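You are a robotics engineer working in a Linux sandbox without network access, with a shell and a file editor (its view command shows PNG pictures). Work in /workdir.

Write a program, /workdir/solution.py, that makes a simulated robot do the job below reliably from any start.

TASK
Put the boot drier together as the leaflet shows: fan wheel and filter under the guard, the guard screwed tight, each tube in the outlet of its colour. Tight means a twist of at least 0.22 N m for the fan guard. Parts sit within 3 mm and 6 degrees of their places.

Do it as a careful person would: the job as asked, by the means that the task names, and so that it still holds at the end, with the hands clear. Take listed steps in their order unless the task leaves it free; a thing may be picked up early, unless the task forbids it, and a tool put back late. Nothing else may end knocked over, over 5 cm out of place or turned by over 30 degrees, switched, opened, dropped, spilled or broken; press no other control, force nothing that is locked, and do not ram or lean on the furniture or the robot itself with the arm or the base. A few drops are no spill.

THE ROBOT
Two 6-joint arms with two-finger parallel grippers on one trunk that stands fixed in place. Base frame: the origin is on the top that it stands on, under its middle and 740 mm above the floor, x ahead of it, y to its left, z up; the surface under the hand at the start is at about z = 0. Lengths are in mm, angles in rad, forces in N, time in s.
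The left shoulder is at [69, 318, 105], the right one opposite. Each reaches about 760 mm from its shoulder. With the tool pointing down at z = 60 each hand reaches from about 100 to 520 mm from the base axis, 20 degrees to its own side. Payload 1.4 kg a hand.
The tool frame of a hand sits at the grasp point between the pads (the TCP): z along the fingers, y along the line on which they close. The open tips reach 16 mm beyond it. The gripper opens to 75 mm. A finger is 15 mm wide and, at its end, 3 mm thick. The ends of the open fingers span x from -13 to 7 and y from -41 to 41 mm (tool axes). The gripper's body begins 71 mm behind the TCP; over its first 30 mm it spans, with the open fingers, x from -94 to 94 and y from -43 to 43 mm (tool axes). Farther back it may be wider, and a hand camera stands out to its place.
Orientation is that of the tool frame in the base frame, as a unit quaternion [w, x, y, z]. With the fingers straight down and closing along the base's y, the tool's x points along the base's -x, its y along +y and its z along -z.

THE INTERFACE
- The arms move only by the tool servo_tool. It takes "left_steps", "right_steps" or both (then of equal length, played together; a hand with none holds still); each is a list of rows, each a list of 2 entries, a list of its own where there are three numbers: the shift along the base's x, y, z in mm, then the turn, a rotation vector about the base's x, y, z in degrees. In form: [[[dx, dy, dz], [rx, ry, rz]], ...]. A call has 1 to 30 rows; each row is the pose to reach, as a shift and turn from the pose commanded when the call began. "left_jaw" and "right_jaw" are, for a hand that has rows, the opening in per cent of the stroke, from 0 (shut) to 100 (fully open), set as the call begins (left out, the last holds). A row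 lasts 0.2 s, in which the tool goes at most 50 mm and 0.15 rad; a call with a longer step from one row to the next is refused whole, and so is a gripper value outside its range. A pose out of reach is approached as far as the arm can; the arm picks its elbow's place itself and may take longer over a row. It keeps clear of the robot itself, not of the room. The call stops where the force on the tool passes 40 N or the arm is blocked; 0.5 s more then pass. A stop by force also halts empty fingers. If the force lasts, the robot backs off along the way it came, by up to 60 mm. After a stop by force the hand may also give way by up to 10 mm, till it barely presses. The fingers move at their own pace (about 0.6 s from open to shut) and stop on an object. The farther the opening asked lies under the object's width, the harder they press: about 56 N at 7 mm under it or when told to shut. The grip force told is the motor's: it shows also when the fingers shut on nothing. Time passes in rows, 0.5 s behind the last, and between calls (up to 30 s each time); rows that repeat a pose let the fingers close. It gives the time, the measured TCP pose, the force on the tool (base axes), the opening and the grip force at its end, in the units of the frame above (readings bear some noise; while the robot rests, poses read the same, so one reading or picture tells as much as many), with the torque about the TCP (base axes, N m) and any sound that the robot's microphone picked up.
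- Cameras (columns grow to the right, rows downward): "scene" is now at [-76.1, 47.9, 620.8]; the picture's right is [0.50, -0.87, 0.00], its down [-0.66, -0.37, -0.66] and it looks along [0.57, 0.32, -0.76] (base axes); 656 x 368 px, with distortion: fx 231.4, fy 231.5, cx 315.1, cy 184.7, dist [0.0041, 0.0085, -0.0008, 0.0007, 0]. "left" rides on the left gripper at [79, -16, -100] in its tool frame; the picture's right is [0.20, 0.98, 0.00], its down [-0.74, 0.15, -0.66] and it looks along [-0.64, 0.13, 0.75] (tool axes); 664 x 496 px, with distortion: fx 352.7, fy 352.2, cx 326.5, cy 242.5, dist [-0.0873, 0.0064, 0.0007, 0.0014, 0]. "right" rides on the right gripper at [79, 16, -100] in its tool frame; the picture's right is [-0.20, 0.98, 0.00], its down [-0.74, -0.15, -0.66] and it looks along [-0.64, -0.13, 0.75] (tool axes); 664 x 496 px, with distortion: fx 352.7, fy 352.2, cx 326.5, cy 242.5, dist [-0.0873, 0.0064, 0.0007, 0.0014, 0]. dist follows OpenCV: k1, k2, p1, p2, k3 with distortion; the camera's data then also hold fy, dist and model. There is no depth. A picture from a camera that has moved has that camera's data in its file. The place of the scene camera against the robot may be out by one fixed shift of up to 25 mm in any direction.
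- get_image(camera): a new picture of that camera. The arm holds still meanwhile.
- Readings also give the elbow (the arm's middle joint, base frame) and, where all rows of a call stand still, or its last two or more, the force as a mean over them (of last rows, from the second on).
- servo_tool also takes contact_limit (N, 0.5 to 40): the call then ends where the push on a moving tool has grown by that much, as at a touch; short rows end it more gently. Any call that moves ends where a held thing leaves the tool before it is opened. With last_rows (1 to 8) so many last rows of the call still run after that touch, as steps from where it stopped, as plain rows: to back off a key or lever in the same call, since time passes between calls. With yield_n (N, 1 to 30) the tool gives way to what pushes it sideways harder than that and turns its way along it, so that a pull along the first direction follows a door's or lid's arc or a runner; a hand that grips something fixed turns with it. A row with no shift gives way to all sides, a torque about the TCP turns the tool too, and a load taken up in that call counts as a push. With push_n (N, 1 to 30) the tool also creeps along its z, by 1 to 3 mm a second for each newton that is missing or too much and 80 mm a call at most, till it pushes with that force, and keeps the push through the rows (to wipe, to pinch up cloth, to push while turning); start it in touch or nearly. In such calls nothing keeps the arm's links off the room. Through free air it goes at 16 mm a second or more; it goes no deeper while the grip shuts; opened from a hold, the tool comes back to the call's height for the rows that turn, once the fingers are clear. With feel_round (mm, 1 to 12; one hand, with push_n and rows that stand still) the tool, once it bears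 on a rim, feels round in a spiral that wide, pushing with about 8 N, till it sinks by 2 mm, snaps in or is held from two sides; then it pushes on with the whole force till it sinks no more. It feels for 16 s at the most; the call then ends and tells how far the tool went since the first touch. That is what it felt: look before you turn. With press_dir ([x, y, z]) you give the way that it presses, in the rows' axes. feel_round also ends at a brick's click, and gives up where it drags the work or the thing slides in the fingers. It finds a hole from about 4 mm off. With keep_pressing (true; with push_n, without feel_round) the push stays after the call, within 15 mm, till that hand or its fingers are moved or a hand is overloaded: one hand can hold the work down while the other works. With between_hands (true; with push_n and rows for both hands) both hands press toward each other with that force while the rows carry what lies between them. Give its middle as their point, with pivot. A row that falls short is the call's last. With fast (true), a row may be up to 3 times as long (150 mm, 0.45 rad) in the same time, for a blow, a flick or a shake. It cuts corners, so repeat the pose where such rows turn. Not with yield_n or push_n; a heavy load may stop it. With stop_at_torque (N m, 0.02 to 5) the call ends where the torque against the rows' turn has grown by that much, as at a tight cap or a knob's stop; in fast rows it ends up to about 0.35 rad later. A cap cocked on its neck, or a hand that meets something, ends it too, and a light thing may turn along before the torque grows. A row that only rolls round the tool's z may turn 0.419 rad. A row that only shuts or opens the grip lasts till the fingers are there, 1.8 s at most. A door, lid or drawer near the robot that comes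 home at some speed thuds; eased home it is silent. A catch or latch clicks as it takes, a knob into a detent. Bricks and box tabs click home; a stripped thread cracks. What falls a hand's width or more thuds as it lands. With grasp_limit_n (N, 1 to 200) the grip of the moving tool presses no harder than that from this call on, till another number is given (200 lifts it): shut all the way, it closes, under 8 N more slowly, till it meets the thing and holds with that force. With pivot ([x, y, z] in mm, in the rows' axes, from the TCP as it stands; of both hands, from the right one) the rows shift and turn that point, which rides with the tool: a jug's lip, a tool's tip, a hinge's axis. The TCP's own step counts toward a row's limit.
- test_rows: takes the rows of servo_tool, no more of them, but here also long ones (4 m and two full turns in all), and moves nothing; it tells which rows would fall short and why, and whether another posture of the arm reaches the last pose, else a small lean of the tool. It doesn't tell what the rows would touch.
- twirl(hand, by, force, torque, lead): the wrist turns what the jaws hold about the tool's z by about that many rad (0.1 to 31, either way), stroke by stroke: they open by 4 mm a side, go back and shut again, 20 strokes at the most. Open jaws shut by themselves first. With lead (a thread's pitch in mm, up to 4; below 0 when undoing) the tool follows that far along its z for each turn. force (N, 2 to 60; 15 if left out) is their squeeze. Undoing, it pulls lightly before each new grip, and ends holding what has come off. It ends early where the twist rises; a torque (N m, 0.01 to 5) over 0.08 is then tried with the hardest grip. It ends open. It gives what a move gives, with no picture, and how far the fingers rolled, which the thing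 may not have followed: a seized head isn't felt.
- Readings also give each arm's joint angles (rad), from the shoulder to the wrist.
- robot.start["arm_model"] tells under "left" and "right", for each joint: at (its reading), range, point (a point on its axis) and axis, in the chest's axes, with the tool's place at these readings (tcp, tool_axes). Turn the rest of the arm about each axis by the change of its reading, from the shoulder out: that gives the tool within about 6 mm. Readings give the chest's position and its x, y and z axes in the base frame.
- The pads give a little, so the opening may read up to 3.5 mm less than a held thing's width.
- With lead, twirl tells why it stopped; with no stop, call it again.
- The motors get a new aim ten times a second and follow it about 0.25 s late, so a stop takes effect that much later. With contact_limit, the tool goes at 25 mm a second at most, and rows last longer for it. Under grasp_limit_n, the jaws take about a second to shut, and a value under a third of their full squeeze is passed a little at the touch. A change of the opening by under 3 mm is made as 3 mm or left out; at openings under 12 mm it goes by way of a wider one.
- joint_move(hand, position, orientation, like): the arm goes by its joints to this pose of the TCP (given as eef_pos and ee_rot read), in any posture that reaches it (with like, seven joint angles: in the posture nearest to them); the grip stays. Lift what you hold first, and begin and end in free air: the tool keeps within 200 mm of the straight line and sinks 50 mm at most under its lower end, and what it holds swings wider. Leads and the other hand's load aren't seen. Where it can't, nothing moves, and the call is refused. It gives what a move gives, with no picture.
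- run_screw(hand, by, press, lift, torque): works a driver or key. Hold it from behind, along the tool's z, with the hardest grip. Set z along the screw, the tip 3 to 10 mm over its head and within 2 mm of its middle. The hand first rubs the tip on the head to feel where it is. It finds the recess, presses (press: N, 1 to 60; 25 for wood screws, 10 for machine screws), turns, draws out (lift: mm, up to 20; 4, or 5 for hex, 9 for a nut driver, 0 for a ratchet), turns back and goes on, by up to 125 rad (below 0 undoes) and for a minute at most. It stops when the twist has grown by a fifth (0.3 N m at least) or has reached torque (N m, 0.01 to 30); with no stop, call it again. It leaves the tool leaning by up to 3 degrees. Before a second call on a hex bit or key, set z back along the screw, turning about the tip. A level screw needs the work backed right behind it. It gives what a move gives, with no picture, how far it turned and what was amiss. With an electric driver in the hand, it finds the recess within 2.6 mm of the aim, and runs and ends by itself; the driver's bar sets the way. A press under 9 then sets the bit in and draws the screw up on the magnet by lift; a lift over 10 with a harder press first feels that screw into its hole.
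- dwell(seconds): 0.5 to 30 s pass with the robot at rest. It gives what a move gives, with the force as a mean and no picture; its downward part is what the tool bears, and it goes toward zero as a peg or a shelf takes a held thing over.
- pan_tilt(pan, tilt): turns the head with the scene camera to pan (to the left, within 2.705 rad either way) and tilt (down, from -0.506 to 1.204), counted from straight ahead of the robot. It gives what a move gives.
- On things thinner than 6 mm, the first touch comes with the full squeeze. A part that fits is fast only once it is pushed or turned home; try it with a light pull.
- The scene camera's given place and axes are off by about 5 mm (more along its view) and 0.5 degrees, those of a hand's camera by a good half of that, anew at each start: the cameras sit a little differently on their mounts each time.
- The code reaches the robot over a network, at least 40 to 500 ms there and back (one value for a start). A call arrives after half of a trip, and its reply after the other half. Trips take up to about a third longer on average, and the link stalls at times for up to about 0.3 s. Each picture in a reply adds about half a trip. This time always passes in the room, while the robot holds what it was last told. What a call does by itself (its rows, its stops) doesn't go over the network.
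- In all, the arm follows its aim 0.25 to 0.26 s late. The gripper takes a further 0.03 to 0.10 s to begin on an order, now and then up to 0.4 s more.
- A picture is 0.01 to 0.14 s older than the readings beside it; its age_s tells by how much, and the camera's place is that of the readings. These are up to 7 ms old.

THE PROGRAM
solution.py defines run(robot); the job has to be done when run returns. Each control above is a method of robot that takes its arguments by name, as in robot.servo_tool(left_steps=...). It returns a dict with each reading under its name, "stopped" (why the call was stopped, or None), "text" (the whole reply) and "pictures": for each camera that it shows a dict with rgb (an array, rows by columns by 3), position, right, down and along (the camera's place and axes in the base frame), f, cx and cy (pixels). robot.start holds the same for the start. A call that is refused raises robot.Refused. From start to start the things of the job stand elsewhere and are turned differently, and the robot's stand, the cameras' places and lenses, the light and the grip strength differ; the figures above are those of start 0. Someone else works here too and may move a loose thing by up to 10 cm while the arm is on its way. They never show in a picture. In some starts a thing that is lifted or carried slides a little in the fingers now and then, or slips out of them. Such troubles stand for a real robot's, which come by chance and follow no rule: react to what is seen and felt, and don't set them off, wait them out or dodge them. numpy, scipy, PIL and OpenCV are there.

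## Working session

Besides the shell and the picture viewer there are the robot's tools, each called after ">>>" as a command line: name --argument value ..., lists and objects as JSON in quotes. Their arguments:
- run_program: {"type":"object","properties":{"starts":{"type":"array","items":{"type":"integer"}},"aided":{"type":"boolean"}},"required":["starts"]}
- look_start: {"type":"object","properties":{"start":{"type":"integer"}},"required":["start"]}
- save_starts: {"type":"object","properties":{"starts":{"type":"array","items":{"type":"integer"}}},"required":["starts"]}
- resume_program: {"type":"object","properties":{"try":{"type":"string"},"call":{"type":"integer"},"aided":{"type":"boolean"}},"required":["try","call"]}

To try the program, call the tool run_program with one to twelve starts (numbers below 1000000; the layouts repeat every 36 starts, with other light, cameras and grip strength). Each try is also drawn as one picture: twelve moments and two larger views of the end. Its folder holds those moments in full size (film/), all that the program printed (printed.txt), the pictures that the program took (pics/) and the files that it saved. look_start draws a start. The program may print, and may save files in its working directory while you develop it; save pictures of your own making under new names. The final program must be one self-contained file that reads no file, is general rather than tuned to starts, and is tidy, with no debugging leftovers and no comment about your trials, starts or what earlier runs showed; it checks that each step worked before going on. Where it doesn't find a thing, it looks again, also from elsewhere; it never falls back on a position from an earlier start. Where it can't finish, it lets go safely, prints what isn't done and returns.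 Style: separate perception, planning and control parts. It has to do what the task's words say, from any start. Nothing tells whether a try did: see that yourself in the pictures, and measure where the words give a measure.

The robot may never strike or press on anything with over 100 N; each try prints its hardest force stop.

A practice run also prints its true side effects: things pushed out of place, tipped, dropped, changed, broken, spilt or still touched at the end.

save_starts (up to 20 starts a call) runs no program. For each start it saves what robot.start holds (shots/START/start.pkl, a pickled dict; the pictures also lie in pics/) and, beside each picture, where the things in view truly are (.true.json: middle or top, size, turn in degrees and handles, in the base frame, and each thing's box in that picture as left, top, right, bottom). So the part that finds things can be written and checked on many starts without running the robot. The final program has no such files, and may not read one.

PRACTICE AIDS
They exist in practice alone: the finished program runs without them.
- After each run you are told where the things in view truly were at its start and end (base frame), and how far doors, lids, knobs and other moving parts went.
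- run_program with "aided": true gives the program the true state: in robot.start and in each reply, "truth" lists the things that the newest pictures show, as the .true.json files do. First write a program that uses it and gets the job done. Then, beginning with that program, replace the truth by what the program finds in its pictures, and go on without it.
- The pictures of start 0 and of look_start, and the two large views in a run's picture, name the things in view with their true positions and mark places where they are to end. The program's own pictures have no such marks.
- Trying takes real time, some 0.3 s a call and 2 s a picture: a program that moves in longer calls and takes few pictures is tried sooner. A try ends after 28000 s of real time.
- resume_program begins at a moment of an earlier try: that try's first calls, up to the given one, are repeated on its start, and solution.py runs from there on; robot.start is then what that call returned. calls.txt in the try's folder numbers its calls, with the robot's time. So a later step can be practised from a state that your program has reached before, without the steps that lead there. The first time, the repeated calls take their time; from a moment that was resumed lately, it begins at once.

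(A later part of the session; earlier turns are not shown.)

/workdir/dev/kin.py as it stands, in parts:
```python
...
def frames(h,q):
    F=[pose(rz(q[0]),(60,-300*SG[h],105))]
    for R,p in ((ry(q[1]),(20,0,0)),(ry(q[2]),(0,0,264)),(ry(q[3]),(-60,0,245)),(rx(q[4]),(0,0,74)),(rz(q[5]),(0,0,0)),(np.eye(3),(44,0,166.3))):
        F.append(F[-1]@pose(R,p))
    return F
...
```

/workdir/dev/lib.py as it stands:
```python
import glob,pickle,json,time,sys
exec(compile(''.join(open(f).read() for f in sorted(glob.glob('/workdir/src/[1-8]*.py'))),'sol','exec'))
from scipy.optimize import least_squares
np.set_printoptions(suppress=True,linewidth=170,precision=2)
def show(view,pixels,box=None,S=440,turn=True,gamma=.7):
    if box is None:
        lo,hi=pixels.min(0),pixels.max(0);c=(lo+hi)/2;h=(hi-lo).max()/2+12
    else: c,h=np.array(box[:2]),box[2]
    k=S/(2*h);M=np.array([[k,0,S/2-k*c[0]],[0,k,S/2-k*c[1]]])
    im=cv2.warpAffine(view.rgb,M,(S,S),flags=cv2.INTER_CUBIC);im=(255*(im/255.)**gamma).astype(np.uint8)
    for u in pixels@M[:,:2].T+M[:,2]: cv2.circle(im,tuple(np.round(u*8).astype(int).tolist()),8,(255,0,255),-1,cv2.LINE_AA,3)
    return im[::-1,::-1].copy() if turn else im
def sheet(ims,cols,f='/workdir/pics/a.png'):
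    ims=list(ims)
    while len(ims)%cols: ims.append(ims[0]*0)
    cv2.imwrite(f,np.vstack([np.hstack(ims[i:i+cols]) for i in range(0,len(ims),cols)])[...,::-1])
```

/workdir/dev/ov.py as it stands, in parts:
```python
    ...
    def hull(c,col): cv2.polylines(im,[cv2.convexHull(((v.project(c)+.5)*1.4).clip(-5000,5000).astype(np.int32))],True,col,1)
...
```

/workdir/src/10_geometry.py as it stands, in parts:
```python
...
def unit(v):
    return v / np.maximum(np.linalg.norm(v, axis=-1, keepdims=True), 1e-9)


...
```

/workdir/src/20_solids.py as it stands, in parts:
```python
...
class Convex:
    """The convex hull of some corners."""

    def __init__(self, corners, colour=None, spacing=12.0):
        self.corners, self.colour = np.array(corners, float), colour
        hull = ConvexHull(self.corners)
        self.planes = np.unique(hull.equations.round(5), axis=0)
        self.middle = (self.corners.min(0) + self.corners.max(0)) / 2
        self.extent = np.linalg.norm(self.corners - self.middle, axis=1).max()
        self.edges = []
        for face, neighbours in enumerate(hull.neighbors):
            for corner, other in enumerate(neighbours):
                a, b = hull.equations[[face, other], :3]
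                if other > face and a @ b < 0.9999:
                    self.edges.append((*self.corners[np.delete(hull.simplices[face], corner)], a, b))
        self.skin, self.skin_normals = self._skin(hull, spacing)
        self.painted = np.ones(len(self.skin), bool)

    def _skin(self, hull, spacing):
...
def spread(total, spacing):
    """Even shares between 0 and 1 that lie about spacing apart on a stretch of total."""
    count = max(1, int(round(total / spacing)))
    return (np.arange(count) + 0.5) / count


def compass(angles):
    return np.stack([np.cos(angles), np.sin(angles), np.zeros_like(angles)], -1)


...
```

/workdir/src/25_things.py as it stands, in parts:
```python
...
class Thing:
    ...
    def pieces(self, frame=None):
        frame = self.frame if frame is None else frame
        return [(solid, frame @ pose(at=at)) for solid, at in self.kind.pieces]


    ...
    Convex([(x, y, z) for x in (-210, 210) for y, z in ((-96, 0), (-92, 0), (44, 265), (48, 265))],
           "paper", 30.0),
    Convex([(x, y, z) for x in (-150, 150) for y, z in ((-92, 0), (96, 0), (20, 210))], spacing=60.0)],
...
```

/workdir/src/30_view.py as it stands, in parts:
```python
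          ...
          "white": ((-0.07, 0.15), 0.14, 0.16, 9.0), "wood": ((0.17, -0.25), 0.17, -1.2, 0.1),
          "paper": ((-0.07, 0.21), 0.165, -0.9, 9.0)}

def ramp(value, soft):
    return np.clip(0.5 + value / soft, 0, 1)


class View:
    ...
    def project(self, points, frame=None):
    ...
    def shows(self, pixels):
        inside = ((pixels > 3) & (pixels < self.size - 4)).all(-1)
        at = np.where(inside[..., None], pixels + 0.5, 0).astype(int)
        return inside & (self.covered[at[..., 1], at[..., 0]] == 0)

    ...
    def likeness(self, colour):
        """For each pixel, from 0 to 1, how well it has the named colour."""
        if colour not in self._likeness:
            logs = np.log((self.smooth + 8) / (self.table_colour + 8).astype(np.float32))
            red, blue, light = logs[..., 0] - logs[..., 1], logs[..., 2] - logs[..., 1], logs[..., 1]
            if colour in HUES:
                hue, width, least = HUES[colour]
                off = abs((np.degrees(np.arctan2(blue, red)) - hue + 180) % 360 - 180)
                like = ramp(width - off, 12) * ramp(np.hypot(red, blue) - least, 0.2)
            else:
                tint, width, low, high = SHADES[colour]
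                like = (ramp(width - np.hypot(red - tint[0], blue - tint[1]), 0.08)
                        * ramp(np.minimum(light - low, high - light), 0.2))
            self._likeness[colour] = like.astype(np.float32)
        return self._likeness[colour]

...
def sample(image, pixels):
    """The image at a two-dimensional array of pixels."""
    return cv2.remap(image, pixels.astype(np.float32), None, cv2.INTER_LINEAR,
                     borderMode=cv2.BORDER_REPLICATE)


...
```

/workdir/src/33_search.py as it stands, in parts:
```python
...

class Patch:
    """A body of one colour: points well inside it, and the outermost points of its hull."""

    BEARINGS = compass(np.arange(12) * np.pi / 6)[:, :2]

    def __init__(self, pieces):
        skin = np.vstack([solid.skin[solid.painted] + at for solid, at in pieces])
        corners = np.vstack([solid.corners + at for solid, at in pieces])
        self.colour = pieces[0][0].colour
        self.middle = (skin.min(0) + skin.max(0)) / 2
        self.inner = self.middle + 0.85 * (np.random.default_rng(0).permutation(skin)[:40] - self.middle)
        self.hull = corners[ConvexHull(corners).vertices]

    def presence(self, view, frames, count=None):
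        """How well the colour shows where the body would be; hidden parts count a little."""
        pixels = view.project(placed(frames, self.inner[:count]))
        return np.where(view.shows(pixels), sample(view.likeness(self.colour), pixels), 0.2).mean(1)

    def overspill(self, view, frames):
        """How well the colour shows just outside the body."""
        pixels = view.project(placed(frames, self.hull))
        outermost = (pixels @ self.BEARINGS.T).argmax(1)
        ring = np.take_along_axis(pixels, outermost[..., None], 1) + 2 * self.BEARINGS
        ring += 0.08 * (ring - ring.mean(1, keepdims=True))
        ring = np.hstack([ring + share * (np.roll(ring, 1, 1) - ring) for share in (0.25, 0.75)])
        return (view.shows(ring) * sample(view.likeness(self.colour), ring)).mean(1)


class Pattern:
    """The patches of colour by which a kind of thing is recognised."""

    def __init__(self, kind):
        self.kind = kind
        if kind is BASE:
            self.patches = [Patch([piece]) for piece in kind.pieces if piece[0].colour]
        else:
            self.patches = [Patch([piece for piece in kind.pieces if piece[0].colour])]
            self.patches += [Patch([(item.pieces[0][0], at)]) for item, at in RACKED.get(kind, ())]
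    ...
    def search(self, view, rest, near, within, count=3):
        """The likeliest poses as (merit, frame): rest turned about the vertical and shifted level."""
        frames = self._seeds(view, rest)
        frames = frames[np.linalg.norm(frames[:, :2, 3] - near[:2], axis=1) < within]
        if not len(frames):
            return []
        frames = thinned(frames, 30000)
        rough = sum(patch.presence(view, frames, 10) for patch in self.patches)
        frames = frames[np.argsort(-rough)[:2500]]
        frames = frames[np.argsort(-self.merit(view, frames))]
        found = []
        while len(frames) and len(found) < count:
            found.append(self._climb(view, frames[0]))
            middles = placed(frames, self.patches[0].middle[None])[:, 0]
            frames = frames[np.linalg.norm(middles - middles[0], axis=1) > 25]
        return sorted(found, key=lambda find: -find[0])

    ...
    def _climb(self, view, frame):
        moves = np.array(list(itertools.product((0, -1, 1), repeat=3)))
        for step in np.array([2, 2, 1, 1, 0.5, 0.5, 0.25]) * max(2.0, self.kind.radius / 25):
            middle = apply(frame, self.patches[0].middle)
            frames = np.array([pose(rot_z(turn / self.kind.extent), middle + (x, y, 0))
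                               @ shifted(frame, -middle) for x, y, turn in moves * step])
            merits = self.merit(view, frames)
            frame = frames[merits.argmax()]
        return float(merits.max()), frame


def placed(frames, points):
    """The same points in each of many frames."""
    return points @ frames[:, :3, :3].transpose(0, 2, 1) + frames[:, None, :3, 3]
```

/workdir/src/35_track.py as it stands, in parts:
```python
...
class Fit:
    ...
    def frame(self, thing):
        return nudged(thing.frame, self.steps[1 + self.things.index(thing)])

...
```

View /workdir/pics/a.png

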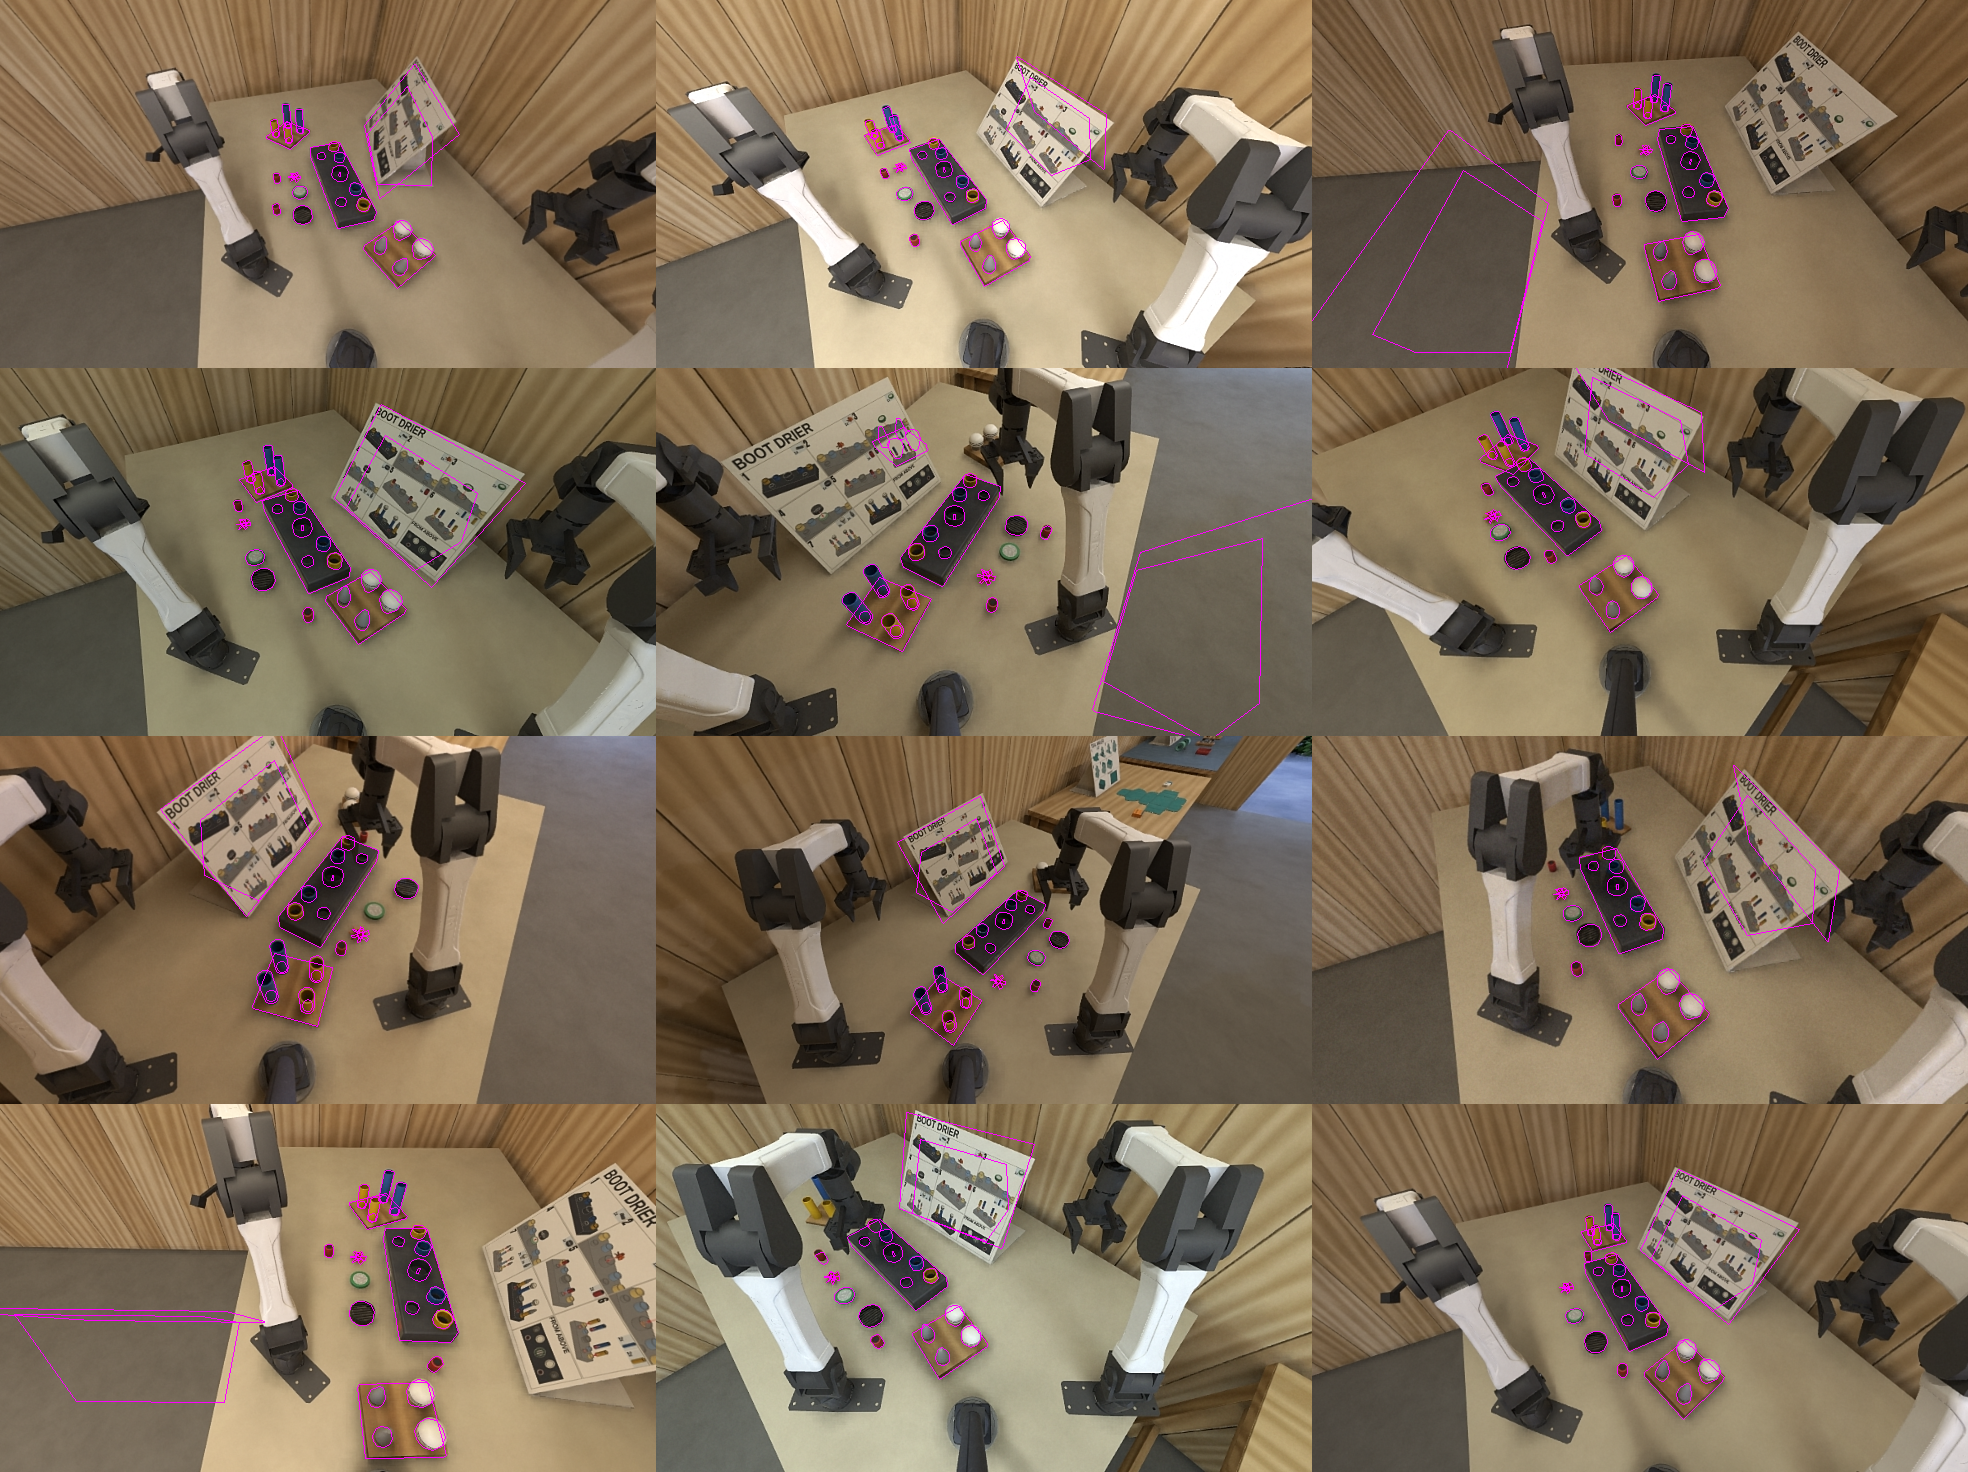

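```bash
cd /workdir && python - <<'EOF'
s=open('src/33_search.py').read()
a=s.index('class Patch');b=s.index('class Pattern')
s=s[:a]+'''class Patch:
    """A body of one colour: points just under its skin, and the corners of its hull."""

    BEARINGS = compass(np.arange(12) * np.pi / 6)[:, :2]

    def __init__(self, pieces):
        skin = np.vstack([np.c_[solid.skin + at, solid.skin_normals][solid.painted]
                          for solid, at in pieces])
        skin = np.random.default_rng(0).permutation(skin)[:120]
        corners = np.vstack([solid.corners + at for solid, at in pieces])
        self.colour = pieces[0][0].colour
        self.points, self.normals = skin[:, :3] - skin[:, 3:], skin[:, 3:]
        self.hull = corners[ConvexHull(corners).vertices]
        self.middle = (self.points.min(0) + self.points.max(0)) / 2

    def presence(self, view, frames, count=None):
        """How well the colour shows where the body would be; hidden parts count a little."""
        eyes = ((view.frame[:3, 3] - frames[:, None, :3, 3]) @ frames[:, :3, :3])[:, 0]
        facing = np.maximum(unit(eyes - self.middle) @ self.normals[:count].T, 0)
        pixels = view.project(placed(frames, self.points[:count]))
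        like = np.where(view.shows(pixels), sample(view.likeness(self.colour), pixels), 0.2)
        return (like * facing).sum(1) / (facing.sum(1) + 0.1)

    def overspill(self, view, frames):
        """How well the colour shows just outside the body."""
        pixels = view.project(placed(frames, self.hull))
        outermost = (pixels @ self.BEARINGS.T).argmax(1)
        corners = np.take_along_axis(pixels, outermost[..., None], 1) + 2 * self.BEARINGS
        corners += 0.04 * (corners - corners.mean(1, keepdims=True))
        sides = np.roll(corners, 1, 1) - corners
        ring = np.hstack([corners + share * sides for share in spread(4, 1)])
        weight = np.tile(np.linalg.norm(sides, axis=2), 4)
        like = view.shows(ring) * sample(view.likeness(self.colour), ring)
        return (like * weight).sum(1) / weight.sum(1)


'''+s[b:]
s=s.replace('patch.presence(view, frames, 10)','patch.presence(view, frames, 24)')
s=s.replace('''        for step in np.array([2, 2, 1, 1, 0.5, 0.5, 0.25]) * max(2.0, self.kind.radius / 25):
            middle''','''        step = max(4.0, self.kind.radius / 12)
        while step > 0.9:
            middle''').replace('''            frame = frames[merits.argmax()]
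''','''            frame = frames[merits.argmax()]
            if merits.max() < merits[0] + 1e-3:
                step /= 2
''')
open('src/33_search.py','w').write(s)
s=open('src/20_solids.py').read()
s=s.replace('''    """The convex hull of some corners."""

    def __init__(self, corners, colour=None, spacing=12.0):''','''    """The convex hull of some corners; with front, only the face toward it has the colour."""

    def __init__(self, corners, colour=None, spacing=12.0, front=None):''').replace('''        self.painted = np.ones(len(self.skin), bool)
''','''        self.painted = self.skin_normals @ front > 0.7 if front else np.ones(len(self.skin), bool)
''')
open('src/20_solids.py','w').write(s)
s=open('src/25_things.py').read()
s=s.replace('"paper", 30.0)','"print", 30.0, front=(0, -1, 0))')
open('src/25_things.py','w').write(s)
s=open('src/30_view.py').read()
s=s.replace('"paper": ((-0.07, 0.21), 0.165, -0.9, 9.0)','"print": ((-0.07, 0.21), 0.165, -2.0, 9.0)')
s=s.replace('''            self._likeness[colour] = like.astype''','''            if colour == "print":
                inked = (cv2.morphologyEx(light, cv2.MORPH_BLACKHAT, np.ones((7, 7))) > 0.15) * like
                like = like * ramp(cv2.blur(inked, (41, 41)) - 0.03, 0.03)
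            self._likeness[colour] = like.astype''')
open('src/30_view.py','w').write(s)
EOF
cd dev && python sv.py "[21,34,4,9,10,27,18,23,29,1,2,5]+[3,6,7,8,11,12,13,14,15,16,17,19,20,22,24,25,26,28,30,31,32,33,35]"
```

```text
21 1.3s base 0.64 (15,8,0) | leaf 0.54 (44,-76,157) | tube none | hold 0.64 (14,12,1) | whee 0.27 (18,3) | filt 0.90 (23,6) | pot 0.85 (18,9) | pot 0.81 (26,5) | guar 0.99 (20,8)
34 1.7s base 0.86 (-14,-14,-0) | leaf 0.64 (-32,3,131) | boar 0.64 (-15,-10,-1) | hold 0.61 | whee 0.64 (-17,-16) | filt 0.90 (-13,-16) | pot 0.77 (-15,-14) | pot 0.76 (-17,-15) | guar 0.90 (-15,-16)
4 1.8s base 0.89 (-2,-7,-1) | leaf 0.71 | boar 0.82 (-1,-3,0) | hold 0.20 (-477,-177,79) | whee 0.75 (-1,-7) | filt 0.17 (38,-19) | pot 0.80 (-5,-4) | pot 0.51 (-6,-7) | guar 0.95 (-3,-6)
9 1.9s base 0.94 | leaf 0.73 (-23,-13,-1) | boar 0.82 | hold 0.79 | whee 0.76 (-10,3) | filt 0.98 (-13,2) | pot 0.96 (-13,-3) | pot 0.88 (-14,3) | guar 0.95 (-13,1)
10 1.3s base 0.65 (-1,5,-1) | leaf 0.88 (-1,-5,0) | tube none | hold 0.77 (-7,3,1) | whee 0.75 (-1,14) | filt 0.97 (-3,10) | pot 0.91 (-7,5) | pot 0.38 (-7,5) | guar 1.00 (-5,6)
27 1.8s base 0.83 | leaf 0.85 (-0,9,-2) | boar 0.67 | hold 0.49 | whee 0.68 (-6,4) | filt 0.84 (-7,6) | pot 0.63 (-6,4) | pot 0.52 (5,1) | guar 0.87 (-8,6)
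18 1.3s base 0.69 (7,-13,-0) | leaf 0.67 (-10,-26,3) | tube none | hold 0.75 (8,-15,2) | fan  none | filt 0.91 (9,-13) | pot 0.87 (7,-15) | char none | guar 0.99 (9,-14)
23 1.3s base 0.72 (4,7,-0) | leaf 0.81 (-8,-5,-0) | tube none | hold 0.80 | whee 0.71 (9,6) | filt 0.97 (7,7) | pot 0.87 (5,7) | pot 0.73 (8,6) | guar 1.00 (6,9)
29 1.4s base 0.65 (-11,5,0) | leaf 0.73 (-12,-4,-4) | boar 0.23 (14,4,-16) | hold 0.75 | whee 0.72 (-8,4) | filt 0.93 (-9,4) | pot 0.89 (-12,3) | char none | guar 0.93 (-12,2)
1 1.7s base 0.90 | leaf 0.89 (20,11,1) | boar 0.67 (27,36,-0) | hold 0.78 (15,21,1) | whee 0.69 (27,31) | filt 0.95 (20,29) | pot 0.84 (14,24) | pot 0.83 (23,33) | guar 1.00 (19,26)
2 1.9s base 0.89 | leaf 0.79 | boar 0.78 | hold 0.83 | whee 0.73 (26,20) | filt 0.97 (21,20) | pot 0.87 (22,23) | pot 0.86 (17,17) | guar 0.99 (19,15)
5 2.2s base 0.87 | leaf 0.85 (-26,1,1) | boar 0.76 | hold 0.65 (-23,10,2) | whee 0.74 (-17,16) | filt 0.98 (-21,17) | pot 0.89 (-21,13) | pot 0.88 (-20,16) | guar 0.97 (-20,14)
3 2.1s base 0.89 | leaf 0.85 (-9,5,-4) | boar 0.69 | hold 0.80 (-12,12,0) | whee 0.71 (-8,14) | filt 0.97 (-9,14) | pot 0.89 (-11,12) | pot 0.82 (-10,12) | guar 0.99 (-9,13)
6 1.7s base 0.77 (17,4,0) | leaf 0.93 (17,11,-2) | boar 0.79 (15,6,0) | hold 0.18 (-664,-11,-23) | whee 0.60 (9,-0) | filt 0.94 (18,4) | pot 0.80 (15,6) | char none | guar 0.76 (16,5)
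7 1.6s base 0.82 (20,1,-1) | leaf 0.90 | boar 0.81 (17,5,-0) | hold 0.21 (-631,23,-54) | whee 0.67 (19,1) | filt 0.91 (20,3) | pot 0.73 (26,-3) | pot 0.67 (17,4) | guar 0.94 (18,3)
8 1.6s base 0.60 (10,18,-1) | leaf 0.73 (-5,6,1) | boar 0.36 (41,13,-46) | hold 0.81 | whee 0.71 (12,18) | filt 0.94 (11,18) | pot 0.85 (7,15) | char none | guar 0.94 (9,15)
11 1.9s base 0.91 | leaf 0.93 (13,-17,0) | boar 0.68 | hold 0.81 (13,-5,0) | whee 0.68 (18,-3) | filt 0.95 (15,-2) | pot 0.85 (13,-4) | pot 0.80 (12,-6) | guar 0.99 (14,-3)
12 1.8s base 0.85 | leaf 0.82 (-13,7,-2) | boar 0.85 (-18,7,0) | hold 0.51 | whee 0.79 (-20,3) | filt 0.95 (-17,4) | pot 0.84 (-19,5) | pot 0.67 (-13,1) | guar 0.94 (-17,4)
13 1.9s base 0.89 | leaf 0.88 (12,4,-1) | boar 0.76 | hold 0.78 (19,13,-1) | whee 0.69 (18,9) | filt 0.89 (20,16) | pot 0.80 (15,12) | pot 0.78 (20,16) | guar 0.98 (19,15)
14 1.9s base 0.91 | leaf 0.80 (18,-1,-2) | boar 0.69 | hold 0.81 (17,6,1) | whee 0.76 (22,10) | filt 0.98 (19,9) | pot 0.91 (18,10) | pot 0.89 (16,8) | guar 1.00 (18,8)
15 2.0s base 0.91 | leaf 0.80 (17,-16,-1) | boar 0.76 (14,-3,-2) | hold 0.78 (9,-9,0) | whee 0.68 (13,-6) | filt 0.94 (12,-6) | pot 0.85 (14,-4) | pot 0.83 (8,-8) | guar 0.99 (11,-6)
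16 1.9s base 0.89 | leaf 0.82 (-14,-23,2) | boar 0.71 (14,-3,1) | hold 0.74 | whee 0.68 (13,-9) | filt 0.86 (11,-4) | pot 0.80 (4,-7) | pot 0.76 (7,-7) | guar 0.99 (11,-5)
17 1.8s base 0.90 | leaf 0.73 (-20,8,0) | boar 0.72 | hold 0.72 (-18,9,2) | whee 0.76 (-14,9) | filt 0.98 (-17,7) | pot 0.88 (-18,7) | pot 0.87 (-18,7) | guar 0.98 (-16,8)
19 1.8s base 0.88 | leaf 0.79 (-34,8,-6) | boar 0.68 (-21,6,-5) | hold 0.78 (-17,10,1) | whee 0.72 (-17,5) | filt 0.96 (-17,10) | pot 0.88 (-18,9) | pot 0.83 (-18,7) | guar 0.99 (-16,9)
20 1.2s base 0.68 (-7,-7,0) | leaf 0.81 (-21,-14,-2) | tube none | hold 0.81 | whee 0.73 (-8,-10) | filt 0.98 (-7,-9) | pot 0.92 (-6,-10) | pot 0.26 (-28,-21) | guar 0.99 (-6,-8)
22 1.8s base 0.89 | leaf 0.84 (-9,9,-3) | boar 0.75 | hold 0.78 | whee 0.66 (-1,13) | filt 0.91 (-2,14) | pot 0.85 (-4,12) | pot 0.79 (-7,10) | guar 0.98 (-2,14)
24 1.5s base 0.67 (-13,5,-1) | leaf 0.74 (-23,-0,-0) | boar 0.28 (41,30,-8) | hold 0.64 (-17,8,-0) | whee 0.74 (-9,11) | filt 0.97 (-12,8) | pot 0.86 (-15,7) | pot 0.73 (-8,12) | guar 0.97 (-13,8)
25 1.7s base 0.71 (26,1,-1) | leaf 0.86 (33,14,1) | boar 0.79 (21,3,1) | hold 0.18 | whee 0.73 (26,-3) | filt 0.90 (29,-3) | pot 0.79 (24,1) | char none | guar 0.91 (30,-2)
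26 1.6s base 0.90 | leaf 0.84 | boar 0.71 | hold 0.82 (13,16,-1) | whee 0.74 (23,25) | filt 0.96 (21,25) | pot 0.93 (14,22) | pot 0.88 (27,28) | guar 1.00 (18,24)
28 1.8s base 0.91 | leaf 0.83 | boar 0.67 | hold 0.82 (-17,20,1) | whee 0.69 (-15,24) | filt 0.94 (-16,24) | pot 0.88 (-17,20) | pot 0.84 (-16,26) | guar 0.99 (-16,22)
30 1.6s base 0.86 (11,4,0) | leaf 0.85 (11,13,-2) | boar 0.79 (8,5,1) | hold 0.53 | whee 0.74 (10,2) | filt 0.94 (12,4) | pot 0.72 (9,4) | pot 0.71 (15,-0) | guar 0.97 (13,4)
31 1.7s base 0.92 | leaf 0.87 | boar 0.83 | hold 0.77 (-14,-5,0) | whee 0.73 (-11,-2) | filt 0.98 (-12,-2) | pot 0.90 (-15,-4) | pot 0.88 (-13,-3) | guar 0.99 (-13,-3)
32 1.7s base 0.89 (-8,10,-0) | leaf 0.66 (-1,10,-3) | boar 0.83 (-6,14,0) | hold 0.52 | whee 0.80 (-5,9) | filt 0.17 (22,-22) | pot 0.86 (-9,11) | pot 0.77 (-9,10) | guar 0.97 (-7,11)
33 1.7s base 0.90 | leaf 0.85 (-15,-11,-1) | boar 0.64 (-0,4,-0) | hold 0.79 (-5,0,1) | whee 0.64 (-1,-2) | filt 0.83 (-2,3) | pot 0.74 (-7,-0) | pot 0.71 (-8,-1) | guar 0.98 (-2,3)
35 1.7s base 0.90 | leaf 0.87 | boar 0.68 (-1,-6,-0) | hold 0.79 (2,-15,1) | whee 0.63 (2,-15) | filt 0.92 (1,-11) | pot 0.82 (-3,-15) | pot 0.71 (-2,-8) | guar 0.96 (1,-12)
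```

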